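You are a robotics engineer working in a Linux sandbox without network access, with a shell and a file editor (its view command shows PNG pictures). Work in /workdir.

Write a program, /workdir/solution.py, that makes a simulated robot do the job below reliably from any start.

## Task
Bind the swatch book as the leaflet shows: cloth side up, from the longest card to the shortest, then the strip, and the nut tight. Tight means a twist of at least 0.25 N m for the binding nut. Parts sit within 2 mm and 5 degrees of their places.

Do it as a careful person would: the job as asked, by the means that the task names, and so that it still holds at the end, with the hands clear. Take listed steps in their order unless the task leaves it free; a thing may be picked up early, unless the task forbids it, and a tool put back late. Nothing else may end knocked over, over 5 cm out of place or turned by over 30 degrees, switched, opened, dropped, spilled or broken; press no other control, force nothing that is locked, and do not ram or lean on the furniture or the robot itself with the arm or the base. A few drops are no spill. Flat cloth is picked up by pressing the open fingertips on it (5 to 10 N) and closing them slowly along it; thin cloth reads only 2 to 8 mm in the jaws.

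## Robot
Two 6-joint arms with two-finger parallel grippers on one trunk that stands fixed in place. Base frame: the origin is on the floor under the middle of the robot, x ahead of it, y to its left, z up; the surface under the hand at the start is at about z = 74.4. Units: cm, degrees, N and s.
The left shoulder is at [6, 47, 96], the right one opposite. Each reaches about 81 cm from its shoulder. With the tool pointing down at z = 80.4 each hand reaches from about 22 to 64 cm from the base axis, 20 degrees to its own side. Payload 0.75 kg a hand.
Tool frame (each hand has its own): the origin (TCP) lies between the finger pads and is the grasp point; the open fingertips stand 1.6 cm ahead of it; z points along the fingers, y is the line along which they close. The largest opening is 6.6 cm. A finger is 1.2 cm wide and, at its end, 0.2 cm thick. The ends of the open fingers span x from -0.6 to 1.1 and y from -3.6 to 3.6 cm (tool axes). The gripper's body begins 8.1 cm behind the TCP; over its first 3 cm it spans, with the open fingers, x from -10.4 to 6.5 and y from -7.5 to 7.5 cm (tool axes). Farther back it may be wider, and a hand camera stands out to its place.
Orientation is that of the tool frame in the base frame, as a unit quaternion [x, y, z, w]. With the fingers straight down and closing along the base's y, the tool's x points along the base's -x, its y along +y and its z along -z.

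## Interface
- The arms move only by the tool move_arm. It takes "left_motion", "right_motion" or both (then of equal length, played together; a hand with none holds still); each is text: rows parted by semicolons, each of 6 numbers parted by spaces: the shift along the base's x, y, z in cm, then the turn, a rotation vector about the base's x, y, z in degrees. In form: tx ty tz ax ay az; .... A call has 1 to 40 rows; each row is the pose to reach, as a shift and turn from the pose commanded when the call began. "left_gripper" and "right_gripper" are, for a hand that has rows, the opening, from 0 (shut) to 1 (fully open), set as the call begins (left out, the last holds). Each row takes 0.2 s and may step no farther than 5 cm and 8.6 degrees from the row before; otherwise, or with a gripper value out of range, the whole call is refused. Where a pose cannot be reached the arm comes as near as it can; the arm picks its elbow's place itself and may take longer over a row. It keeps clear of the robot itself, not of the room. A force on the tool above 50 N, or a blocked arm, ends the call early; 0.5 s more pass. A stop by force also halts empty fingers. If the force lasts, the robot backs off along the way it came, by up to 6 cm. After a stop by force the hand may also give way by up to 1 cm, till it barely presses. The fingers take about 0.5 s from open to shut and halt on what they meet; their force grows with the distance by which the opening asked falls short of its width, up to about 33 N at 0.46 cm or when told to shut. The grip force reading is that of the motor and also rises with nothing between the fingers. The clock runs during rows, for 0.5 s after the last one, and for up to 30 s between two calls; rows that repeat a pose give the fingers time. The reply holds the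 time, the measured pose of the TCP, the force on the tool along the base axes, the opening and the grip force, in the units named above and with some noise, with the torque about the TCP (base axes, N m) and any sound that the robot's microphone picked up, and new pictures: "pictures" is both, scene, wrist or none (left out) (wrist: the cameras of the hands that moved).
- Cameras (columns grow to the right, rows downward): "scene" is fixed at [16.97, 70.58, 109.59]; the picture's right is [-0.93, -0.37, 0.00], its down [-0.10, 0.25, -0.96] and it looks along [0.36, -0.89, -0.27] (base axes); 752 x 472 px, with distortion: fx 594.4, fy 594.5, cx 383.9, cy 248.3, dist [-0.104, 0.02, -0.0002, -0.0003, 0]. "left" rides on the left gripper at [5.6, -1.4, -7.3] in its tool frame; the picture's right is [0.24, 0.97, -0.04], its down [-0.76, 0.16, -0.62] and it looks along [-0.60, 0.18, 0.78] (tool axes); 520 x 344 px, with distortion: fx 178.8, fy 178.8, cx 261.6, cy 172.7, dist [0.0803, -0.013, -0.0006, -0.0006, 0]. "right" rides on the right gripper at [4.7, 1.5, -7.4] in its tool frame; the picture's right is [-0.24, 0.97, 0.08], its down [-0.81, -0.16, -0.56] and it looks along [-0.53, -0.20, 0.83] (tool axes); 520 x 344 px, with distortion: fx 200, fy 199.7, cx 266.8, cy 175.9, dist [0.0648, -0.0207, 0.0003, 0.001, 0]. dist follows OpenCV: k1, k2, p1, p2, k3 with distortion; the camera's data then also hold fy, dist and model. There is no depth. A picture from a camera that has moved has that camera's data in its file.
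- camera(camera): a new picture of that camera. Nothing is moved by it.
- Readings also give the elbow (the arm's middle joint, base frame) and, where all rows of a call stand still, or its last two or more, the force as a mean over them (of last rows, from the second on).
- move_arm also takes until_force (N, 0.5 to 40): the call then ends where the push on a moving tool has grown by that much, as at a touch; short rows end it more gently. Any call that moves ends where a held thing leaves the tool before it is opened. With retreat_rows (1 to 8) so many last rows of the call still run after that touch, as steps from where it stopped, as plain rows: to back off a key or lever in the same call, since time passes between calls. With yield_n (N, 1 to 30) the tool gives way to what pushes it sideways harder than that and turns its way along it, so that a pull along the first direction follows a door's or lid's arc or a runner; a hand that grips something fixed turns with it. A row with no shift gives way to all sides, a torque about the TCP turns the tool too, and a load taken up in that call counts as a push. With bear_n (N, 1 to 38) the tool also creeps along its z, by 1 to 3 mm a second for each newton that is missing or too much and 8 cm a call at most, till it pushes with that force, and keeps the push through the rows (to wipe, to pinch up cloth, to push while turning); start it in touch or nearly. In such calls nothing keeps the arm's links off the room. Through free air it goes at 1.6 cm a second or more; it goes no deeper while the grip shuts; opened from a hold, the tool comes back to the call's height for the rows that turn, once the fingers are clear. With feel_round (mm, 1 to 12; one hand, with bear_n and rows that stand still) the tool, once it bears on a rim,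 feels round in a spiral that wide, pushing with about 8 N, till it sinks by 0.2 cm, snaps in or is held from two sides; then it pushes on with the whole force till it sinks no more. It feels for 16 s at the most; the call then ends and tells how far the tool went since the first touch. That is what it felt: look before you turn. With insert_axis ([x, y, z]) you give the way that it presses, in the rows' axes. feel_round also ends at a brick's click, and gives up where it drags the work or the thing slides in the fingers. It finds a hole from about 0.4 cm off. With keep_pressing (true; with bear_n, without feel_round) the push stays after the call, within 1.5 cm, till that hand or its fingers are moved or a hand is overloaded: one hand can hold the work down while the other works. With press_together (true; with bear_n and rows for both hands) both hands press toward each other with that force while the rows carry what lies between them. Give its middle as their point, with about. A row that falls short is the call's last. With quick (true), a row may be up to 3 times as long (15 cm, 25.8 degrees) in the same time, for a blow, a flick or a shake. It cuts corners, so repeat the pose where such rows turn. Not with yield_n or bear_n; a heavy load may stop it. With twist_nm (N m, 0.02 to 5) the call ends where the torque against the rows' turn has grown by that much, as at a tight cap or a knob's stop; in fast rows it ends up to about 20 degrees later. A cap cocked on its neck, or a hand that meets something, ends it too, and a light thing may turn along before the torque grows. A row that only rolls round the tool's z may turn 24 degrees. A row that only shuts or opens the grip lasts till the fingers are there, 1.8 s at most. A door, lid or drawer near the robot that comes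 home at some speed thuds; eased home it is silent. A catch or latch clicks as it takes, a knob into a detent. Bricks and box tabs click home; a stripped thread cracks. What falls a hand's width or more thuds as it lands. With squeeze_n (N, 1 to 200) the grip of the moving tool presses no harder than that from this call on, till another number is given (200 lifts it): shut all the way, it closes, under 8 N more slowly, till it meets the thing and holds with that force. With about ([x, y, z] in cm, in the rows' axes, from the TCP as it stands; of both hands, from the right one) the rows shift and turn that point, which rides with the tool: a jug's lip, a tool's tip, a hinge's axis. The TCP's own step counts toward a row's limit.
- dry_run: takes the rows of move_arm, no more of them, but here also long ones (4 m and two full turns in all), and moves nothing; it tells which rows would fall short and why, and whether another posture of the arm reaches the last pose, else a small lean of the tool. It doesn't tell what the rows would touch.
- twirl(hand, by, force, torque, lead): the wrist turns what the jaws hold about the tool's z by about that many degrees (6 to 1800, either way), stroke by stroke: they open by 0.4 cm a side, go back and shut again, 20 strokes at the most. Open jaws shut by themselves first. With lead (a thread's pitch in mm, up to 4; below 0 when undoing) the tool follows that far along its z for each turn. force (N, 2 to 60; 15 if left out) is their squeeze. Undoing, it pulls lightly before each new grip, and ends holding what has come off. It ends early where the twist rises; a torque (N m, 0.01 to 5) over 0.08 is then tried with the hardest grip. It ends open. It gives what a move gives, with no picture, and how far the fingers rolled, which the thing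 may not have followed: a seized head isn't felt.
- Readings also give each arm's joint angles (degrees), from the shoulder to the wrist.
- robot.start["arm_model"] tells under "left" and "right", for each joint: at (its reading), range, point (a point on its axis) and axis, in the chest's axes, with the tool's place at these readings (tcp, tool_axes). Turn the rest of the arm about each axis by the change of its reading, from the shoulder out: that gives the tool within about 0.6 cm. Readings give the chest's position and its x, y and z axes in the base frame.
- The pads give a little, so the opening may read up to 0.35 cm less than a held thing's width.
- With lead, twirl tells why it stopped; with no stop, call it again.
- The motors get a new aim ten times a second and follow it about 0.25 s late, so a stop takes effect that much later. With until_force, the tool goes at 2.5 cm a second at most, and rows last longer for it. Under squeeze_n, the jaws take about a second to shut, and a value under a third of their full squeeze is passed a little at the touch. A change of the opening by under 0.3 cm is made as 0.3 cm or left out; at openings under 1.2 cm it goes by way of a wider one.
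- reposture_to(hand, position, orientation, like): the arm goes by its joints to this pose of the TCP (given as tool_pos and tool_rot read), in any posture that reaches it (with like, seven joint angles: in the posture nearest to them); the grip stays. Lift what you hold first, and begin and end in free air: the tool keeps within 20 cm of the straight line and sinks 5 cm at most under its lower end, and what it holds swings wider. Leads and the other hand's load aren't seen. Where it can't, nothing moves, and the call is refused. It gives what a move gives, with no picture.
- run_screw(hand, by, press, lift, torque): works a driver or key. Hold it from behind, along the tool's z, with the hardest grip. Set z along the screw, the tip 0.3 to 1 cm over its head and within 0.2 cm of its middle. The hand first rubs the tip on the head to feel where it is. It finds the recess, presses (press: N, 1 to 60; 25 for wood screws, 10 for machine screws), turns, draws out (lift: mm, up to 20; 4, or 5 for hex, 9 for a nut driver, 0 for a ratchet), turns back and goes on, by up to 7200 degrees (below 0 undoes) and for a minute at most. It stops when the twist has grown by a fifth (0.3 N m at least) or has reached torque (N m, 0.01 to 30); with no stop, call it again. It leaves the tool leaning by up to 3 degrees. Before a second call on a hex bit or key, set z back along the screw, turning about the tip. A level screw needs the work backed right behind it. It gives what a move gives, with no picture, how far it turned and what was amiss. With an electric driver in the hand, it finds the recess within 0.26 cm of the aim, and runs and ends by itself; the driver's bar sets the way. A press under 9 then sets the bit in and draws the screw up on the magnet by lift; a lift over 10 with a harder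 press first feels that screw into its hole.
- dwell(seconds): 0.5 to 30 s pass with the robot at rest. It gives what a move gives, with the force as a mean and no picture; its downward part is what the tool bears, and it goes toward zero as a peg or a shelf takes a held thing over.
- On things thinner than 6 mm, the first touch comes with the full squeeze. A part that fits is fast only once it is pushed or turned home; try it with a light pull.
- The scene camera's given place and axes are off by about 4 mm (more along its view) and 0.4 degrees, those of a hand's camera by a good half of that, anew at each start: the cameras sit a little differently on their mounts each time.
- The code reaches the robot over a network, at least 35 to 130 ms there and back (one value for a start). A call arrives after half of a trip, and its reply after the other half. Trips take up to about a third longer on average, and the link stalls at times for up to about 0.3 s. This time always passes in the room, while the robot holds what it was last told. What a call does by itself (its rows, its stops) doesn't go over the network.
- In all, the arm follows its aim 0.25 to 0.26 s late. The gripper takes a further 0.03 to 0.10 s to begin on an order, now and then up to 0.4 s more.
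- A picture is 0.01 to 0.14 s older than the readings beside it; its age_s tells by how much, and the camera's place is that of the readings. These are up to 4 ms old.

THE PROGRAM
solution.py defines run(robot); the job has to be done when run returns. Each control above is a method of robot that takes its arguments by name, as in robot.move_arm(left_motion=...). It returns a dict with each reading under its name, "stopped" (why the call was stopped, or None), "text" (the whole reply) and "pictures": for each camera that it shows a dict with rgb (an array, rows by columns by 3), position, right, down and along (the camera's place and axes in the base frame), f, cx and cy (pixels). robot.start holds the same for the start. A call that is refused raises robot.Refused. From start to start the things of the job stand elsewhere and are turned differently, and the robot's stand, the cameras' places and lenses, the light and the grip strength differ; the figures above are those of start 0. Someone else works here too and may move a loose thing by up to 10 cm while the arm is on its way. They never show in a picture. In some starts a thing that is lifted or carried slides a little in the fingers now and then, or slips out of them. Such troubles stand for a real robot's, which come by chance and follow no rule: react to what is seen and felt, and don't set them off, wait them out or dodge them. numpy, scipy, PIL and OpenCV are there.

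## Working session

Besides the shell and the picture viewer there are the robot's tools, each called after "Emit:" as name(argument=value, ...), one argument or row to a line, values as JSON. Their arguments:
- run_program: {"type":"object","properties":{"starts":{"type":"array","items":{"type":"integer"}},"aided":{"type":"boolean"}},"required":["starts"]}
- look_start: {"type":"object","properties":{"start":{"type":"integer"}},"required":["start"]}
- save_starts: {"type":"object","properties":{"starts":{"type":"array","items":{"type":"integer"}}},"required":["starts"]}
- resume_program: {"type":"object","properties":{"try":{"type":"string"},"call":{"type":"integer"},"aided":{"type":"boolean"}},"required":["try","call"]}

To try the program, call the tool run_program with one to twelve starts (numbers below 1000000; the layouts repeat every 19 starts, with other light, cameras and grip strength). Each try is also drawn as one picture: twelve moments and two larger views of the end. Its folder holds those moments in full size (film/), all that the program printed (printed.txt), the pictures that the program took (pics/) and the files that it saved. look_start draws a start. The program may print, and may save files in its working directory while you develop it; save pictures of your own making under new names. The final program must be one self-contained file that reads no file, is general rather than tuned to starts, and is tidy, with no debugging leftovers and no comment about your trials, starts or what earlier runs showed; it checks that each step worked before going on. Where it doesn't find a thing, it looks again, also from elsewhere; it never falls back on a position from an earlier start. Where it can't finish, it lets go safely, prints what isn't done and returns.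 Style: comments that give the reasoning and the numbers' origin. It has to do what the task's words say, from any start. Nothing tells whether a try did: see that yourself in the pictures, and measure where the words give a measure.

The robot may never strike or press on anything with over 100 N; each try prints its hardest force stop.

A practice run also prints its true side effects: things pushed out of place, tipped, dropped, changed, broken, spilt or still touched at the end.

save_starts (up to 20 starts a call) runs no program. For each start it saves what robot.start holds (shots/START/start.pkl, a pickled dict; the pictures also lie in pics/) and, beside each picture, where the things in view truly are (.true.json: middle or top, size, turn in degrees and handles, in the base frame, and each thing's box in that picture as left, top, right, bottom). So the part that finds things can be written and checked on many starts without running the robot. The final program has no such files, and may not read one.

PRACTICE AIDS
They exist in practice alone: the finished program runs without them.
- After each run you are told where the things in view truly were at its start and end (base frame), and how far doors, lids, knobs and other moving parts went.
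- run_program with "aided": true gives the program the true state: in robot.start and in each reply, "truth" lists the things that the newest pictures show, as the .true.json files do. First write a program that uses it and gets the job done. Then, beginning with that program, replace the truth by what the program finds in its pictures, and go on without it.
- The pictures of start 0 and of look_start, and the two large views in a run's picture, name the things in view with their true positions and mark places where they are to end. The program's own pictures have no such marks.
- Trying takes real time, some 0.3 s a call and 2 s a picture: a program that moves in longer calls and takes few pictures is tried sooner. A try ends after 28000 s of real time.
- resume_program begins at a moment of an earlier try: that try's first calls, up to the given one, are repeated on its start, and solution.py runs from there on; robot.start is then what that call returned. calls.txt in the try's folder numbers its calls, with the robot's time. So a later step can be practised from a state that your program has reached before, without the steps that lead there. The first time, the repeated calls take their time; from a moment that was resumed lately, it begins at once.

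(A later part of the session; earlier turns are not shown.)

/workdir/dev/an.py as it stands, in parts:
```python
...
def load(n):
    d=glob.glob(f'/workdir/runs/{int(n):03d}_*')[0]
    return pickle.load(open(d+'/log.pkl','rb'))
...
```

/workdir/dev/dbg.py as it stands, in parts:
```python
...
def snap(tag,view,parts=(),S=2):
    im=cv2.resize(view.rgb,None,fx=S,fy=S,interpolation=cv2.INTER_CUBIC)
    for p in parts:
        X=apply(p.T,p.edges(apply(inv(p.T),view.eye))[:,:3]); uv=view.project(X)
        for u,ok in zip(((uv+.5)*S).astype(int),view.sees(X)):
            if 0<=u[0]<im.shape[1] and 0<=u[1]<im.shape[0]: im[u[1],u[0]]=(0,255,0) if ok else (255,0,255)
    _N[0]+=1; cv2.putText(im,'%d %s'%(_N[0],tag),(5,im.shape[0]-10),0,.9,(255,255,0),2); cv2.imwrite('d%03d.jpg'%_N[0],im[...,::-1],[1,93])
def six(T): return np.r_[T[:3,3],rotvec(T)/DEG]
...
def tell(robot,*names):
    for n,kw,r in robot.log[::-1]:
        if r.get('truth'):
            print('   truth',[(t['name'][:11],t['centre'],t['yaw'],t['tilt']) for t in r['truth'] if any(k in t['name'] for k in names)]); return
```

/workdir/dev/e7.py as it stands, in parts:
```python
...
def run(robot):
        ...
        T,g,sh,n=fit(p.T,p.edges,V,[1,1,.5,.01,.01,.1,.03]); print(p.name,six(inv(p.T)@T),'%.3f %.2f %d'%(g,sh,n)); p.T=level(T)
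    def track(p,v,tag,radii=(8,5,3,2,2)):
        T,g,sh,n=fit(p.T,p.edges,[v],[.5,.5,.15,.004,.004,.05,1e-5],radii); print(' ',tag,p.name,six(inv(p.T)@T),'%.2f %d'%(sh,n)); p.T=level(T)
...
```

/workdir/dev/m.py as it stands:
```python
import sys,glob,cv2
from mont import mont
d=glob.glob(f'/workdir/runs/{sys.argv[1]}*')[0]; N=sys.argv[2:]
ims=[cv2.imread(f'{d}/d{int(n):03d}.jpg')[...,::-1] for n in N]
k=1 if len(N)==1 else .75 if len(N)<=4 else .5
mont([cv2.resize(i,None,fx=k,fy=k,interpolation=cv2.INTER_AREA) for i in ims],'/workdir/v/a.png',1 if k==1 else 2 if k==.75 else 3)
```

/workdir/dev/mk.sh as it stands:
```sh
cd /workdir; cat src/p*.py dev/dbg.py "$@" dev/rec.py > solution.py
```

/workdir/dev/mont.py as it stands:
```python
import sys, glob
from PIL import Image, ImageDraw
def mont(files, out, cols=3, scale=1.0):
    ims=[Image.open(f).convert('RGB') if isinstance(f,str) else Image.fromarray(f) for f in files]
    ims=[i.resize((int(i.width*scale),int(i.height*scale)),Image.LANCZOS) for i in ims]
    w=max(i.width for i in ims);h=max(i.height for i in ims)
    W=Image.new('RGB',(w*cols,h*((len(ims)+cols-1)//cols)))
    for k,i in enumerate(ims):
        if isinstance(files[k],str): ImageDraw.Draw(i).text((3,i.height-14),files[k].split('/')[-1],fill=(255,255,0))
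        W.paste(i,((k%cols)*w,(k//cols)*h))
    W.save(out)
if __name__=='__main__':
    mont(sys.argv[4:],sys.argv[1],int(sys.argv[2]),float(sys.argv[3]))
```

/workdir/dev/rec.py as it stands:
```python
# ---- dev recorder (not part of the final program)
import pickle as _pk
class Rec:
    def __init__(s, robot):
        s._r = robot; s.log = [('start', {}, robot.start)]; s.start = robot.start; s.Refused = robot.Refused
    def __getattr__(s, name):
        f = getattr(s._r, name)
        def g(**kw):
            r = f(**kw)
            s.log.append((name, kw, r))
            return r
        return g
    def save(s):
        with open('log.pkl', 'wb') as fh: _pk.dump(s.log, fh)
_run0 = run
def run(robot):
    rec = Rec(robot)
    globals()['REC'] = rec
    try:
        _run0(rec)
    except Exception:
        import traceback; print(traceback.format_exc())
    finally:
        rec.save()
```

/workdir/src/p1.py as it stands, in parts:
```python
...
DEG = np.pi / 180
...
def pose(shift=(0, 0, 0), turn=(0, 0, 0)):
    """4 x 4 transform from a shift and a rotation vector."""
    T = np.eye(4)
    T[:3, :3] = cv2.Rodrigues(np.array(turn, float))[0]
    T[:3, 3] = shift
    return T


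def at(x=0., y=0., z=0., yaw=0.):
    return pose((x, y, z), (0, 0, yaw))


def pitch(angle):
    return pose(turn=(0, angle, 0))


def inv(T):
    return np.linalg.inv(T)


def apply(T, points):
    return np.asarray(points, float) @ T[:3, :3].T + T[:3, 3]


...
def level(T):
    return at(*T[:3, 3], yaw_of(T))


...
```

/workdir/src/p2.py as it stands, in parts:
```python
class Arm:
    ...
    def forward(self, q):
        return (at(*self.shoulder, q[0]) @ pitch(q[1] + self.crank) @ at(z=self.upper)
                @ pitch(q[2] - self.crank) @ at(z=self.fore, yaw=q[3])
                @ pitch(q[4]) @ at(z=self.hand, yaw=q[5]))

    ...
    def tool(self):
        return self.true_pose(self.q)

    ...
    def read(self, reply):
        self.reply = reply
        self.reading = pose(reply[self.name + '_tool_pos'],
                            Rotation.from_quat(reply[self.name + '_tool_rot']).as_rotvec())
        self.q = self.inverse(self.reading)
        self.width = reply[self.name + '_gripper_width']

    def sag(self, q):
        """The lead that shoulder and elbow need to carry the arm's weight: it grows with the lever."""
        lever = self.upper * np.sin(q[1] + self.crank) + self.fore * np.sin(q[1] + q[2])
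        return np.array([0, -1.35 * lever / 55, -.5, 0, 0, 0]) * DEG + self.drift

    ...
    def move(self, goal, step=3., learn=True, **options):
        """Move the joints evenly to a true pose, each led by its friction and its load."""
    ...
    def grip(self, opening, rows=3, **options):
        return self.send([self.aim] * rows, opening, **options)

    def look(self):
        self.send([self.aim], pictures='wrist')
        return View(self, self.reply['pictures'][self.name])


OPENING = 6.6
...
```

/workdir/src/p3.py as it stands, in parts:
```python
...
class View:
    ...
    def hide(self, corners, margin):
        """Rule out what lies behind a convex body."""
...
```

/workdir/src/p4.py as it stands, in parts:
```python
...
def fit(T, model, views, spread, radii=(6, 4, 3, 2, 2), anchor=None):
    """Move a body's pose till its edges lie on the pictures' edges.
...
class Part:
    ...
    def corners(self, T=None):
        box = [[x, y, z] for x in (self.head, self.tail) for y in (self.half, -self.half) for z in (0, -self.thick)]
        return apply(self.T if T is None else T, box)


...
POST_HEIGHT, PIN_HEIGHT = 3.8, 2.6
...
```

```bash
cd /workdir
cat > src/p6.py <<'E'


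class Lost(Failed):
    """A part is not where it was last seen."""


FLIP = pose(turn=(np.pi, 0, 0))
TIP, PAD = 1.6, .3


def grasp(part, back=0., lean=0., turn=0., flat=False):
    """The tool's pose in the part's frame."""
    if part.kind == 'back':
        height, bite = (POST_HEIGHT - .9) * part.scale, .8
    elif part.kind == 'card':
        height, bite = -part.thick / 2, part.thick / 2 if flat else .55
    else:
        height, bite = -part.thick / 2, part.thick / 2 - .1 - .5 * abs(np.sin(lean))
    return at(-back, 0, height, turn) @ pitch(lean) @ FLIP @ at(0 if part.kind == 'nut' else -PAD, 0, bite - TIP)


class Hands:
    def track(self, part, view, radii=(12, 8, 5, 3, 2, 2)):
        T, _, share, count = fit(part.T, part.edges, [view], [.5, .5, .15, .004, .004, .05, 1e-5], radii)
        print('  track', part.name, six(inv(part.T) @ T), '%.2f %d' % (share, count))  #DBG
        part.T = level(T)

    def in_hand(self, arm, part):
        view = arm.look()
        T, _, share, count = fit(view.tool @ part.held, part.edges, [view], [.3, .1, .2, .02, .1, .03, 1e-5],
                                 anchor=view.tool @ at(PAD, 0, 1))
        part.T, part.held = T, inv(view.tool) @ T
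        print('  hand', six(part.held @ FLIP), '%.2f %d' % (share, count), arm.width)  #DBG
        view.hide(part.corners(), 4)
        return view

    def settle(self, arm, goal, within, tries=6):
        for _ in range(tries):
            arm.move(goal, step=1)
            if np.all(np.abs(apply(inv(goal), arm.tool[:3, 3])) < within):
                return True
        return False

    def pick(self, arm, part, G, flat=False):
        opening = {'back': 1.9, 'nut': 2 * part.half + 1.2}.get(part.kind, OPENING)
        for height in (7, 3, 1.4):
            arm.move(at(z=height + (part.kind == 'back')) @ part.T @ G, opening=opening)
            view = arm.look()
            self.track(part, view)
        snap(part.name + ' hover', view, [part])  #DBG
        self.settle(arm, part.T @ G, (.2, .08, .12))
        if flat:
            arm.move(at(z=-.25) @ part.T @ G, learn=False)
        print('  err', six(inv(part.T @ G) @ arm.tool), arm.reply[arm.name + '_force'])  #DBG
        arm.grip(0, 6, squeeze_n=20)
        part.held = inv(arm.tool) @ part.T
        arm.move(at(z=7) @ part.T @ G, step=1.5)
        view = self.in_hand(arm, part)
        snap(part.name + ' lifted', view, [part])  #DBG

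    def lay(self, arm, part, T, gap):
        arm.move(at(z=7) @ T @ inv(part.held))
        self.in_hand(arm, part)
        arm.move(at(z=1.5) @ T @ inv(part.held))
        arm.move(at(z=gap) @ T @ inv(part.held), step=.5)
        arm.grip(arm.width + 1)
        arm.move(at(z=7) @ arm.tool)
        part.T = T

    def thread(self, arm, part, height):
        back = self.back
        top = POST_HEIGHT * back.scale + part.thick

        def goal(z, x=0):
            return back.T @ at(x, 0, top + z) @ inv(part.held)

        def above():
            return (inv(back.T) @ arm.tool @ part.held)[2, 3] - top

        for x, z in ((-4, 2.5), (-2, .9)):
            arm.move(goal(z, x))
            view = self.in_hand(arm, part)
            self.track(back, view)
        snap(part.name + ' over', view, [part, back])  #DBG
        for _ in range(10):
            arm.move(goal(.5), learn=False)
            self.track(back, self.in_hand(arm, part))
            self.settle(arm, goal(.25), (.07, .07, .2), 4)
            for depth in (-.5, -.9):
                arm.move(goal(depth), step=.25, learn=False)
                print('  peck', (inv(back.T @ at(z=top)) @ arm.tool @ part.held)[:3, 3], arm.reply[arm.name + '_force'])  #DBG
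                if above() > -.12 or above() < -.4:
                    break
            view = self.in_hand(arm, part)
            self.track(back, view)
            if above() < -.35 or part.kind == 'nut':
                break
        snap(part.name + ' on', view, [part, back])  #DBG
        if part.kind == 'nut':
            return
        tips = (inv(part.held) @ at(PAD, 0, TIP))[2, 3]
        end = height + max(part.thick, -tips) + .2 - top
        for z in np.linspace(-.9, end, 3):
            arm.move(goal(z), step=.4, learn=False)
        print('  down', above() - end)  #DBG
        arm.grip(arm.width + .8)
        arm.move(at(z=6) @ arm.tool, step=1.5)
        view = arm.look()
        self.track(back, view)
        part.T = back.T @ at(z=height + part.thick)
        self.track(part, view)
        snap(part.name + ' done', view, [part, back])  #DBG
E
python3 - <<'E'
s=open('/workdir/dev/e7.py').read()
s=s[:s.index("    def track(")]+'''    J=Hands(); J.back=back; height=0; table=back.T[2,3]-back.thick
    a=A[0]; J.pick(a,back,grasp(back)); tell(robot,'back'); J.lay(a,back,at(36,-12,back.T[2,3],np.pi/2),.1); tell(robot,'back') if 0 else 0
'''
s=s[:s.index("    a=A[0]; J.pick")]+'''    a=A[0]; J.pick(a,back,grasp(back)); tell(robot,'back'); J.lay(a,back,at(33.5,0,back.T[2,3],np.pi*.92),.1); a.look(); tell(robot,'back'); a.move(park(a))
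    for k in ('green','cream','red','grey','purple','black','strip','nut'):
        p=parts[k]; a=A[int(p.T[1,3]>0)]; print(k)
        if k=='strip' and p.T[0,0]<0: p.T=p.T@at(yaw=np.pi)
        if k=='nut': p.T=at(*p.T[:3,3],np.pi)
        J.pick(a,p,grasp(p,.3*(p.kind=='card'),{'purple':15,'strip':15}.get(k,0)*DEG)); tell(robot,k)
        if k in ('green','red','black'):
            for i in range(2):
                J.lay(a,p,at(43,35,table+p.thick,np.pi),.6 if i==0 else .2)
                J.pick(a,p,grasp(p,.3,flat=True),True); tell(robot,k)
        J.thread(a,p,height); height+=p.thick; tell(robot,k,'back')
        if k!='nut': a.move(park(a))
    for i in range(3):
        r=robot.twirl(hand=a.name,by=720,lead=1,torque=.35); print([l for l in r['text'].split('\\n') if not l.startswith(('left','chest'))]); a.read(r); a.aim=a.forward(a.q+a.sag(a.q)); snap('twirl',a.look()); tell(robot,'nut','back')
    a.move(at(z=8)@a.tool)
'''
open('/workdir/dev/e10.py','w').write(s)
E
sh dev/mk.sh dev/e10.py
```

```text
(no output)
```

Emit:
run_program(
  starts=[13],
  aided=true,
)

```text
start 13: the program ran to its end; ended at 626 s after 404 calls; force stops 0; side effects: none; picture: runs/013_start13/film.png
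truly, at the start (base frame, cm): swatch book back middle [41.9, -0.2, 76.6], turned 111.0 degrees; green satin swatch middle [53.2, 24.8, 76.3], turned 84.0 degrees; cream cotton swatch middle [43.5, -16.0, 76.3], turned 126.0 degrees; red satin swatch middle [55.2, 14.5, 76.3], turned 85.0 degrees; grey wool swatch middle [39.0, 15.9, 76.3], turned 92.0 degrees; purple lining swatch middle [57.3, -7.4, 76.3], turned 116.0 degrees; black crepe swatch middle [36.8, 25.4, 76.3], turned 102.0 degrees; binding strip middle [59.2, -17.6, 76.6], turned -147.0 degrees; binding nut middle [31.4, -16.5, 75.3], turned -176.0 degrees; card rest middle [47.5, 19.8, 75.4], turned -94.0 degrees; nozzle slider middle [34.7, 41.4, 76.0], turned -84.0 degrees; card rest middle [51.7, -16.4, 75.4], turned -60.0 degrees; jar lid middle [46.9, 44.7, 75.9], turned -44.0 degrees
truly, at the end (base frame, cm): swatch book back middle [39.8, -1.7, 76.6], turned 75.0 degrees; green satin swatch middle [42.5, -0.3, 75.2], turned 74.0 degrees; cream cotton swatch middle [41.2, -1.5, 75.5], turned 74.0 degrees; red satin swatch middle [54.9, 14.6, 76.3], turned 85.0 degrees; grey wool swatch middle [40.2, -0.6, 75.8], turned 75.0 degrees; purple lining swatch middle [40.6, -1.4, 76.1], turned 79.0 degrees; black crepe swatch middle [48.9, -1.0, 75.7], turned 80.0 degrees; binding strip middle [59.2, -17.6, 76.6], turned -147.0 degrees; binding nut middle [38.8, -1.6, 76.8], turned 106.0 degrees; nozzle slider middle [34.7, 41.4, 76.0], turned -84.0 degrees; card rest middle [51.7, -16.4, 75.4], turned -60.0 degrees; card rest middle [47.5, 19.8, 75.4], turned -94.0 degrees; chalk jar middle [42.5, 50.4, 77.1], turned -54.0 degrees; jar lid middle [46.9, 44.7, 75.9], turned -44.0 degrees;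 puffer bulb middle [53.0, 47.8, 77.5], turned -109.0 degrees; hem marker foot middle [40.6, 61.7, 77.2], turned -30.0 degrees
-0.11  0.09  0.07  0.11] [-6.0, -9.1, 7.4]
  hand [-0.1  -0.13  0.73  0.17 -6.74  0.21] 0.53 15 2.23
   truth [('binding nut', [31.4, -16.4, 82.4], -176.0, 0)]
  hand [-0.06 -0.14  0.63  0.17 -9.57  0.24] 0.60 17 2.21
  track back [-0.64  0.23  0.01  0.    0.01 -0.36] 0.27 29
  hand [ -0.1   -0.12   0.83   0.31 -10.02   0.26] 0.59 17 2.21
  track back [ 0.2   0.63 -0.01 -0.   -0.    1.38] 0.20 19
  hand [-0.15 -0.14  0.93  0.38 -9.91  0.3 ] 0.63 19 2.21
  track back [ 0.55  0.22 -0.02 -0.   -0.01  0.06] 0.15 13
  peck [-0.03 -0.01 -0.87] [3.2, 4.7, 2.7]
  hand [ -0.2   -0.16   1.01   0.5  -10.56   0.38] 0.75 22 2.21
  track back [ 0.13  0.16 -0.   -0.    0.    0.49] 0.10 8
   truth [('swatch book', [40.3, -1.8, 76.6], 75.0, 0), ('binding nut', [34.9, -0.3, 85.9], 179.0, 10)]
['clock: 617.5', 'right_tool_pos: [34.84, -0.42, 85.96]', 'right_tool_rot: [0.867, 0.493, -0.058, -0.047]', 'right_force: [-0.1, -1.2, 0.3]', 'right_mean force: [-0.7, -1.08, -0.83]', 'right_wrist_torque: [0.03, -0.05, 0.0]', 'right_gripper_width: 0.0', 'right_finger_force: 8.9', 'right_joint angles: [55.4, 48.8, 0.0, 51.8, 7.8, 83.0, 174.9]', 'right_elbow: [21.01, -25.21, 111.3]', 'fingers rolled: 90.0', 'strokes: 2', 'stopped: the grip shut on nothing']
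   truth [('swatch book', [39.8, -1.7, 76.6], 75.0, 0), ('binding nut', [38.8, -1.6, 76.8], 106.0, 0)]
['clock: 620.4', 'right_tool_pos: [34.84, -0.42, 85.96]', 'right_tool_rot: [0.867, 0.493, -0.058, -0.047]', 'right_force: [-0.6, -1.0, -0.6]', 'right_mean force: [-0.67, -1.09, -0.95]', 'right_wrist_torque: [0.02, -0.07, 0.0]', 'right_gripper_width: 0.0', 'right_finger_force: 8.7', 'right_joint angles: [55.4, 48.8, 0.0, 51.8, 7.8, 83.0, 174.9]', 'right_elbow: [21.01, -25.21, 111.3]', 'fingers rolled: 0.0', 'strokes: 0', 'stopped: the jaws are shut, and hold nothing']
   truth [('swatch book', [39.8, -1.7, 76.6], 75.0, 0), ('binding nut', [38.8, -1.6, 76.8], 106.0, 0)]
['clock: 623.4', 'right_tool_pos: [34.84, -0.42, 85.96]', 'right_tool_rot: [0.867, 0.493, -0.058, -0.047]', 'right_force: [-1.1, -0.4, -0.8]', 'right_mean force: [-0.76, -1.18, -0.72]', 'right_wrist_torque: [0.01, -0.09, 0.02]', 'right_gripper_width: 0.0', 'right_finger_force: 8.6', 'right_joint angles: [55.4, 48.8, 0.0, 51.8, 7.8, 83.0, 174.9]', 'right_elbow: [21.01, -25.21, 111.3]', 'fingers rolled: 0.0', 'strokes: 0', 'stopped: the jaws are shut, and hold nothing']
   truth [('swatch book', [39.8, -1.7, 76.6], 75.0, 0), ('binding nut', [38.8, -1.6, 76.8], 106.0, 0)]
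```

```bash
cd /workdir; sed -n '13,125p' runs/013_start13/printed.txt | grep -v "track [a-z]* \[ *-\?0\.0\?[0-9]\? " | cut -c1-130 | sed 's/  */ /g'; python3 dev/m.py 013 1 2 3 4 5 6 9 10 11
```

```text
 err [-0.02 0.03 0.09 0.01 0.03 0.12] [2.3, 2.0, 3.0]
 hand [ 0.29 -0.01 3.42 -0.3 -0.47 0.48] 1.00 53 0.4
 truth [('swatch book', [41.9, -0.4, 83.4], 111.0, 0)]
 hand [ 0.29 -0.01 3.42 -0.31 -0.34 0.55] 1.00 52 0.4
 truth [('swatch book', [40.3, -1.8, 76.6], 75.0, 0)]
green
 err [-0.1 -0.01 0.09 0.19 -0.27 0.03] [1.6, -1.4, 3.0]
 hand [ 0.68 -0.02 0.61 0.2 0.93 0.9 ] 0.58 170 5.13
 truth [('green satin', [53.1, 24.9, 83.4], 83.0, 0)]
 hand [ 0.67 -0.01 0.63 0.5 0.7 1.03] 0.65 192 5.13
 err [ 0.06 0.01 0.11 -0.15 0.18 -0.03] [-4.4, 1.0, 9.4]
 hand [ 0.55 -0. 1.15 0.31 0.25 -0.43] 0.63 192 5.13
 truth [('green satin', [50.1, 35.2, 82.0], 90.0, 0)]
 hand [ 0.56 -0.01 1.14 0.38 0.31 -0.45] 0.63 192 5.13
 track green [-0.22 0.07 0.11 -0. 0.02 0.06] 0.82 278
 err [-0.09 -0. 0.1 -0.05 0.06 -0.01] [-0.6, -0.6, 8.5]
 hand [ 0.7 -0.03 1.11 -0.18 0.61 1.22] 0.67 199 5.13
 truth [('green satin', [50.0, 34.9, 81.8], 89.0, 0)]
 hand [ 0.69 -0.01 1.12 -0.17 0.79 1.29] 0.63 187 5.13
 track back [-0.43 -0.51 -0.01 -0. 0. 0.01] 0.58 41
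 hand [ 0.68 -0. 1.14 -0.19 0.64 1.35] 0.64 190 5.13
 track back [ 0.36 -0.24 -0. -0. 0. 0.08] 0.58 34
 hand [0.66 0. 1.17 0.11 0.29 1.39] 0.64 191 5.13
 track back [-0.29 -0.01 0. 0. 0. -0.11] 0.27 9
 peck [ 0.01 0.04 -0.5 ] [0.5, -0.3, 2.3]
 hand [ 0.66 0.01 1.17 -0.09 0.46 1.41] 0.68 204 5.13
 track back [-0.48 -0.06 0.01 0. 0. 1.05] 0.22 6
 down -0.02003135150794222
 track green [ 0.47 0.62 0.13 -0. 0.03 -0.13] 0.37 120
 truth [('swatch book', [40.3, -1.8, 76.6], 75.0, 0), ('green satin', [42.1, -0.4, 75.3], 75.0, 0)]
cream
 err [ 0.05 -0.02 0.05 -0.01 -0.13 -0.09] [-0.2, 0.4, 2.7]
 hand [0.38 0.01 0.75 0.28 0.2 0.07] 0.60 157 5.12
 truth [('cream cotto', [43.6, -15.9, 83.4], 126.0, 0)]
 hand [0.42 0. 0.72 0.25 0.38 0. ] 0.41 108 5.12
 hand [0.41 0.02 0.76 0.09 0.12 0.11] 0.44 116 5.12
 track back [-0.37 0.07 0.01 0. -0. 0.83] 0.25 13
 hand [0.4 0.02 0.77 0.03 0.05 0.14] 0.47 122 5.12
 track back [-0.31 0.04 0.01 -0. -0. -0.49] 0.21 7
 peck [-0.09 0.04 -0.55] [3.5, 3.7, 3.2]
 hand [ 0.39 0.02 0.77 -0.02 0.06 0.11] 0.50 131 5.12
 track back [-0.11 0.12 0. -0. -0. -0.19] 0.28 11
 down 0.14142021771498658
 track back [-0.33 -0.1 -0.03 0. -0.03 -0.02] 0.26 49
 track cream [ 0.54 -0.6 0.25 0.01 0.06 0.19] 0.32 91
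 truth [('swatch book', [40.3, -1.8, 76.6], 75.0, 0), ('cream cotto', [40.9, -1.6, 75.5], 75.0, 0)]
red
 err [-0.12 -0.07 -0.08 -0.03 0.27 -0.12] [-10.0, 7.1, 2.1]
 hand [ 0.89 0.29 0.77 -0.6 2.12 0.43] 0.12 6 0.0
 truth [('red satin s', [54.9, 14.6, 76.3], 85.0, 0)]
 hand [ 1.03 0.28 0.8 -0.44 1.35 -0.71] 0.11 7 0.0
 track red [ 0.28 0.11 -0.01 0. 0. 0.23] 0.01 1
 err [-0.02 0.03 0.01 0.08 0.06 0.19] [1.4, 0.8, 7.0]
 hand [ 0.73 0.44 1.32 0.08 0.12 -0.31] 0.05 2 0.0
 truth [('red satin s', [54.9, 14.6, 76.3], 85.0, 0)]
 hand [ 0.72 0.44 1.32 0.13 0.11 -0.65] 0.10 6 0.0
 track red [-0.28 0.09 0.01 0. 0. 0.76] 0.01 3
 track red [-0.15 -0.06 0.01 0. 0. 0.09] 0.00 1
 track red [ 0.19 0.35 -0.01 0. -0. -0.56] 0.00 0
 err [-0.02 -0.03 -0. -0.18 -0.07 0.12] [-2.0, 0.0, 8.3]
 hand [ 0.8 -0.26 1.32 -0.1 -0.34 -0.17] 0.10 6 0.0
 truth [('red satin s', [54.9, 14.6, 76.3], 85.0, 0)]
 hand [ 0.77 -0.26 1.31 -0.09 -0.3 -0.21] 0.01 0 0.0
 track back [-0.45 -0.22 -0.01 0. -0. 0.05] 0.39 25
 hand [ 0.64 -0.26 1.29 -0.05 -0.07 -0.53] 0.01 0 0.0
 track back [ 0.33 -0.12 -0. 0. -0. -0.08] 0.40 23
 hand [ 0.65 -0.25 1.3 -0.06 -0.11 -0.54] 0.01 0 0.0
 peck [ 0.08 0.01 -0.49] [2.2, -2.9, 3.3]
 hand [ 0.64 -0.26 1.29 -0.05 -0.09 -0.53] 0.01 0 0.0
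 down -0.022868562877759846
 track back [-0.19 0.16 0. 0. 0. -0.16] 0.51 33
 track red [ 0.46 0.59 -0.02 0. 0. -0.06] 0.34 44
 truth [('swatch book', [40.3, -1.8, 76.6], 75.0, 0), ('red satin s', [54.9, 14.6, 76.3], 85.0, 0)]
grey
 err [-0.05 -0.03 0.07 -0.01 0.09 -0.24] [-1.7, 2.8, -4.3]
 hand [ 0.71 -0.03 0.8 -0.12 0.91 -0.26] 0.62 123 5.13
 truth [('grey wool s', [38.8, 16.0, 83.3], 92.0, 0)]
 hand [ 0.69 -0.02 0.77 -0.47 0.92 -0.14] 0.55 109 5.13
 track back [-0.24 0.1 -0.01 0. -0. -0.4 ] 0.40 30
 hand [ 0.66 -0.01 0.84 -0.24 0.11 -0.06] 0.51 103 5.13
 track back [-0.35 -0.04 0. -0. 0. 0.16] 0.38 20
 hand [ 0.67 -0.01 0.8 -0.59 0.81 -0.14] 0.56 111 5.13
 track back [ 0.47 -0.04 -0.01 0. -0. 0.19] 0.37 15
 peck [ 0.04 -0.05 -0.46] [2.5, -2.2, 3.1]
 hand [ 0.67 -0.01 0.81 -0.74 0.64 -0.07] 0.53 106 5.13
 track back [ 0.22 -0.11 0.03 0. 0.03 0.63] 0.28 18
 down 0.23910820038964586
```

View /workdir/v/a.png

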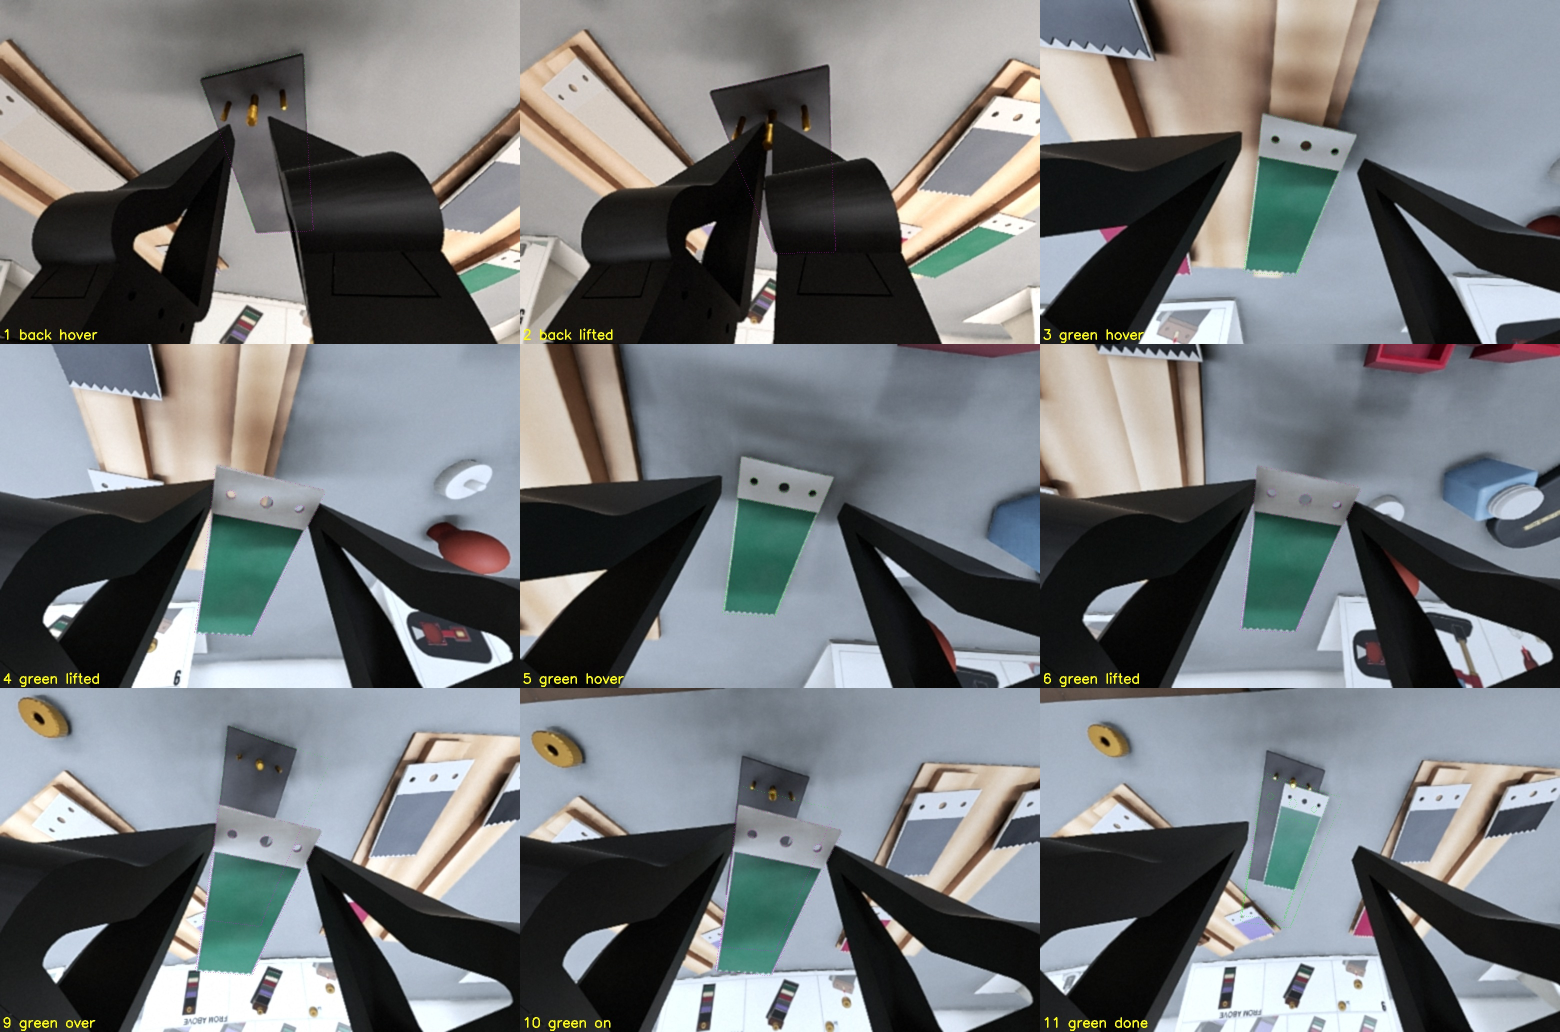

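```bash
cd /workdir; python3 - <<'E'
import pickle
L=pickle.load(open('/workdir/runs/013_start13/log.pkl','rb'))
for k,(n,kw,r) in enumerate(L):
    ex=[l for l in r.get('text','').split('\n') if not l.startswith(('left_','right_','chest','clock','left joints','right joints'))]
    if (ex and k and 'out of reach' not in ex[0]) or 'squeeze_n' in kw: print(k,n,r['left_gripper_width'],r['right_gripper_width'],str(ex)[:200])
E
sed -i 's/at(33.5,0,back.T\[2,3\],np.pi\*.92)/at(33.5,0,table+back.thick,np.pi)/; s/p.T\[0,0\]<0/p.T[0,0]>0/; s/in (.green.,.red.,.black.)/in ("black",)/; s/.strip.:15/"strip":20/; s/.purple.:15/"purple":20/' dev/e10.py; sh dev/mk.sh dev/e10.py
```

```text
50 move_arm 6.6 0.4 []
68 move_arm 5.13 1.41 []
85 move_arm 5.14 1.41 []
102 move_arm 5.14 1.41 []
129 move_arm 5.92 5.12 []
155 move_arm 5.13 5.92 []
156 move_arm 1.69 5.92 ['stopped in row 7 (left hand): the held thing left the tool; the commanded pose is now the measured one']
172 move_arm 0.04 5.92 []
190 move_arm 0.04 5.92 []
221 move_arm 5.13 5.92 []
251 move_arm 5.92 5.13 []
283 move_arm 5.13 5.92 []
300 move_arm 5.13 5.92 []
317 move_arm 5.13 5.92 []
351 move_arm 5.92 0.0 []
383 move_arm 5.92 2.23 []
398 twirl 5.92 0.0 ['fingers rolled: 90.0', 'strokes: 2', 'stopped: the grip shut on nothing']
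400 twirl 5.92 0.0 ['fingers rolled: 0.0', 'strokes: 0', 'stopped: the jaws are shut, and hold nothing']
402 twirl 5.92 0.0 ['fingers rolled: 0.0', 'strokes: 0', 'stopped: the jaws are shut, and hold nothing']
```

Emit:
run_program(
  starts=[32],
  aided=true,
)

```text
start 32: the program ran to its end; ended at 524 s after 349 calls; force stops 0; side effects: none; picture: runs/014_start32/film.png
truly, at the start (base frame, cm): swatch book back middle [41.9, -0.2, 76.6], turned 111.0 degrees; green satin swatch middle [53.2, 24.8, 76.3], turned 84.0 degrees; cream cotton swatch middle [43.5, -16.0, 76.3], turned 126.0 degrees; red satin swatch middle [55.2, 14.5, 76.3], turned 85.0 degrees; grey wool swatch middle [39.0, 15.9, 76.3], turned 92.0 degrees; purple lining swatch middle [57.3, -7.5, 76.3], turned 116.0 degrees; black crepe swatch middle [36.8, 25.4, 76.3], turned 102.0 degrees; binding strip middle [59.2, -17.6, 76.6], turned -147.0 degrees; binding nut middle [31.4, -16.5, 75.3], turned -176.0 degrees; card rest middle [47.5, 19.8, 75.4], turned -94.0 degrees; card rest middle [51.7, -16.4, 75.4], turned -60.0 degrees; nozzle slider middle [34.7, 41.4, 76.0], turned -84.0 degrees; jar lid middle [46.9, 44.7, 75.9], turned -44.0 degrees; puffer bulb middle [53.0, 47.8, 77.5], turned -109.0 degrees; chalk jar middle [42.5, 50.4, 77.1], turned -54.0 degrees; orange tray middle [43.0, -40.1, 75.9], turned -92.0 degrees
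truly, at the end (base frame, cm): swatch book back middle [41.0, -0.3, 76.6], turned 91.0 degrees; green satin swatch middle [40.7, -0.2, 75.3], turned 91.0 degrees; cream cotton swatch middle [39.7, -0.4, 75.5], turned 90.0 degrees; red satin swatch middle [38.8, -0.3, 75.8], turned 91.0 degrees; grey wool swatch middle [37.9, -0.3, 76.1], turned 91.0 degrees; purple lining swatch middle [36.9, -0.3, 76.4], turned 91.0 degrees; black crepe swatch middle [36.0, -0.3, 76.7], turned 91.0 degrees; binding strip middle [59.2, -17.6, 76.6], turned -147.0 degrees; binding nut middle [38.2, -14.6, 75.8], turned -58.0 degrees; nozzle slider middle [34.7, 41.4, 76.0], turned -84.0 degrees; card rest middle [51.7, -16.4, 75.4], turned -60.0 degrees; card rest middle [47.5, 19.8, 75.4], turned -94.0 degrees; chalk jar middle [42.5, 50.4, 77.1], turned -54.0 degrees; jar lid middle [46.9, 44.7, 75.9], turned -44.0 degrees; puffer bulb middle [53.0, 47.8, 77.5], turned -109.0 degrees; hem marker foot middle [40.6, 61.7, 77.2], turned -30.0 degrees
 -0.15  0.08 -0.01 -0.09] [0.2, -1.4, 11.7]
  hand [-0.1  -0.03  0.7   0.16 -5.6   0.14] 0.47 13 2.22
   truth [('binding nut', [31.3, -16.5, 82.2], -176.0, 1)]
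  hand [-0.09 -0.06  0.77  0.28 -8.75  0.25] 0.77 23 2.22
  track back [-0.11 -0.02  0.01 -0.   -0.11 -0.04] 1.00 115
  hand [-0.09 -0.05  0.79  0.35 -8.88  0.25] 0.66 20 2.22
  track back [ 0.02  0.02 -0.02 -0.   -0.15  0.05] 1.00 98
  hand [ -0.12  -0.06   0.81   0.48 -10.05   0.32] 0.84 24 2.22
  track back [-0.02  0.01 -0.03 -0.   -0.09 -0.19] 1.00 89
  peck [-0.01  0.02 -0.47] [2.5, 1.7, 1.9]
  hand [ -0.13  -0.07   0.86   0.6  -10.57   0.36] 0.86 24 2.22
  track back [-0.02 -0.   -0.   -0.   -0.07 -0.  ] 1.00 88
   truth [('swatch book', [41.0, -0.1, 76.6], 90.0, 0), ('binding nut', [33.9, 0.0, 79.4], -175.0, 10)]
['clock: 515.8', 'right_tool_pos: [33.93, 0.31, 79.95]', 'right_tool_rot: [0.313, 0.947, -0.021, -0.074]', 'right_force: [1.5, 2.8, 0.2]', 'right_mean force: [1.9, 2.74, -0.5]', 'right_wrist_torque: [-0.03, -0.06, -0.02]', 'right_gripper_width: 0.0', 'right_finger_force: 0.0', 'right_joint angles: [56.7, 54.3, 0.0, 53.2, 7.8, 77.3, 91.2]', 'right_elbow: [21.29, -23.71, 108.72]', 'fingers rolled: 100.0', 'strokes: 2', 'stopped: the grip shut on nothing']
   truth [('swatch book', [41.0, -0.3, 76.6], 91.0, 0), ('binding nut', [38.2, -14.6, 75.8], -58.0, 90)]
['clock: 518.7', 'right_tool_pos: [33.93, 0.31, 79.95]', 'right_tool_rot: [0.313, 0.947, -0.021, -0.074]', 'right_force: [1.5, 2.6, -0.6]', 'right_mean force: [1.62, 2.87, -0.39]', 'right_wrist_torque: [-0.02, -0.06, 0.04]', 'right_gripper_width: 0.0', 'right_finger_force: 0.1', 'right_joint angles: [56.7, 54.3, 0.0, 53.2, 7.8, 77.3, 91.2]', 'right_elbow: [21.29, -23.71, 108.72]', 'fingers rolled: 0.0', 'strokes: 0', 'stopped: the jaws are shut, and hold nothing']
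   truth [('swatch book', [41.0, -0.3, 76.6], 91.0, 0), ('binding nut', [38.2, -14.6, 75.8], -58.0, 90)]
['clock: 521.5', 'right_tool_pos: [33.93, 0.31, 79.95]', 'right_tool_rot: [0.313, 0.947, -0.021, -0.074]', 'right_force: [1.8, 1.4, -1.1]', 'right_mean force: [1.75, 2.73, -0.15]', 'right_wrist_torque: [-0.03, -0.05, 0.01]', 'right_gripper_width: 0.0', 'right_finger_force: 0.1', 'right_joint angles: [56.7, 54.3, 0.0, 53.2, 7.8, 77.3, 91.2]', 'right_elbow: [21.29, -23.71, 108.72]', 'fingers rolled: 0.0', 'strokes: 0', 'stopped: the jaws are shut, and hold nothing']
   truth [('swatch book', [41.0, -0.3, 76.6], 91.0, 0), ('binding nut', [38.2, -14.6, 75.8], -58.0, 90)]
```

```bash
cd /workdir && ls src dev runs && wc -l src/*.py dev/*.py
```

```text
dev:
a10.py
a11.py
a12.py
a3.py
a5.py
a5b.py
a6.py
a7.py
a8.py
a9.py
an.py
base0.py
dbg.py
e0.py
e1.py
e10.py
e2.py
e3.py
e4.py
e5.py
e6.py
e7.py
e8.py
e9.py
kin0.py
lay.py
m.py
mk.sh
mont.py
off.py
plot.py
rec.py
t1.py
t2.py
t2b.py
t3.py
v0.py

runs:
002_start0
003_start0
003_start1
004_start0
005_start0
005_start3
005_start7
006_start19
006_start22
006_start26
006_start32
007_start3
008_start3
009_start9
010_start13
011_start13
012_start13
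013_start13
014_start32

src:
p1.py
p2.py
p3.py
p4.py
p6.py
   65 src/p1.py
  128 src/p2.py
  136 src/p3.py
  159 src/p4.py
  112 src/p6.py
   40 dev/a10.py
   22 dev/a11.py
   15 dev/a12.py
   20 dev/a3.py
   31 dev/a5.py
   11 dev/a5b.py
   16 dev/a6.py
   26 dev/a7.py
   69 dev/a8.py
   14 dev/a9.py
   23 dev/an.py
   26 dev/base0.py
   24 dev/dbg.py
   39 dev/e0.py
    9 dev/e1.py
   30 dev/e10.py
   13 dev/e2.py
   32 dev/e3.py
   27 dev/e4.py
   24 dev/e5.py
   17 dev/e6.py
   46 dev/e7.py
   51 dev/e8.py
   59 dev/e9.py
   26 dev/kin0.py
   31 dev/lay.py
    6 dev/m.py
   13 dev/mont.py
   14 dev/off.py
   13 dev/plot.py
   24 dev/rec.py
   19 dev/t1.py
   37 dev/t2.py
   18 dev/t2b.py
    5 dev/t3.py
   72 dev/v0.py
 1562 total
```

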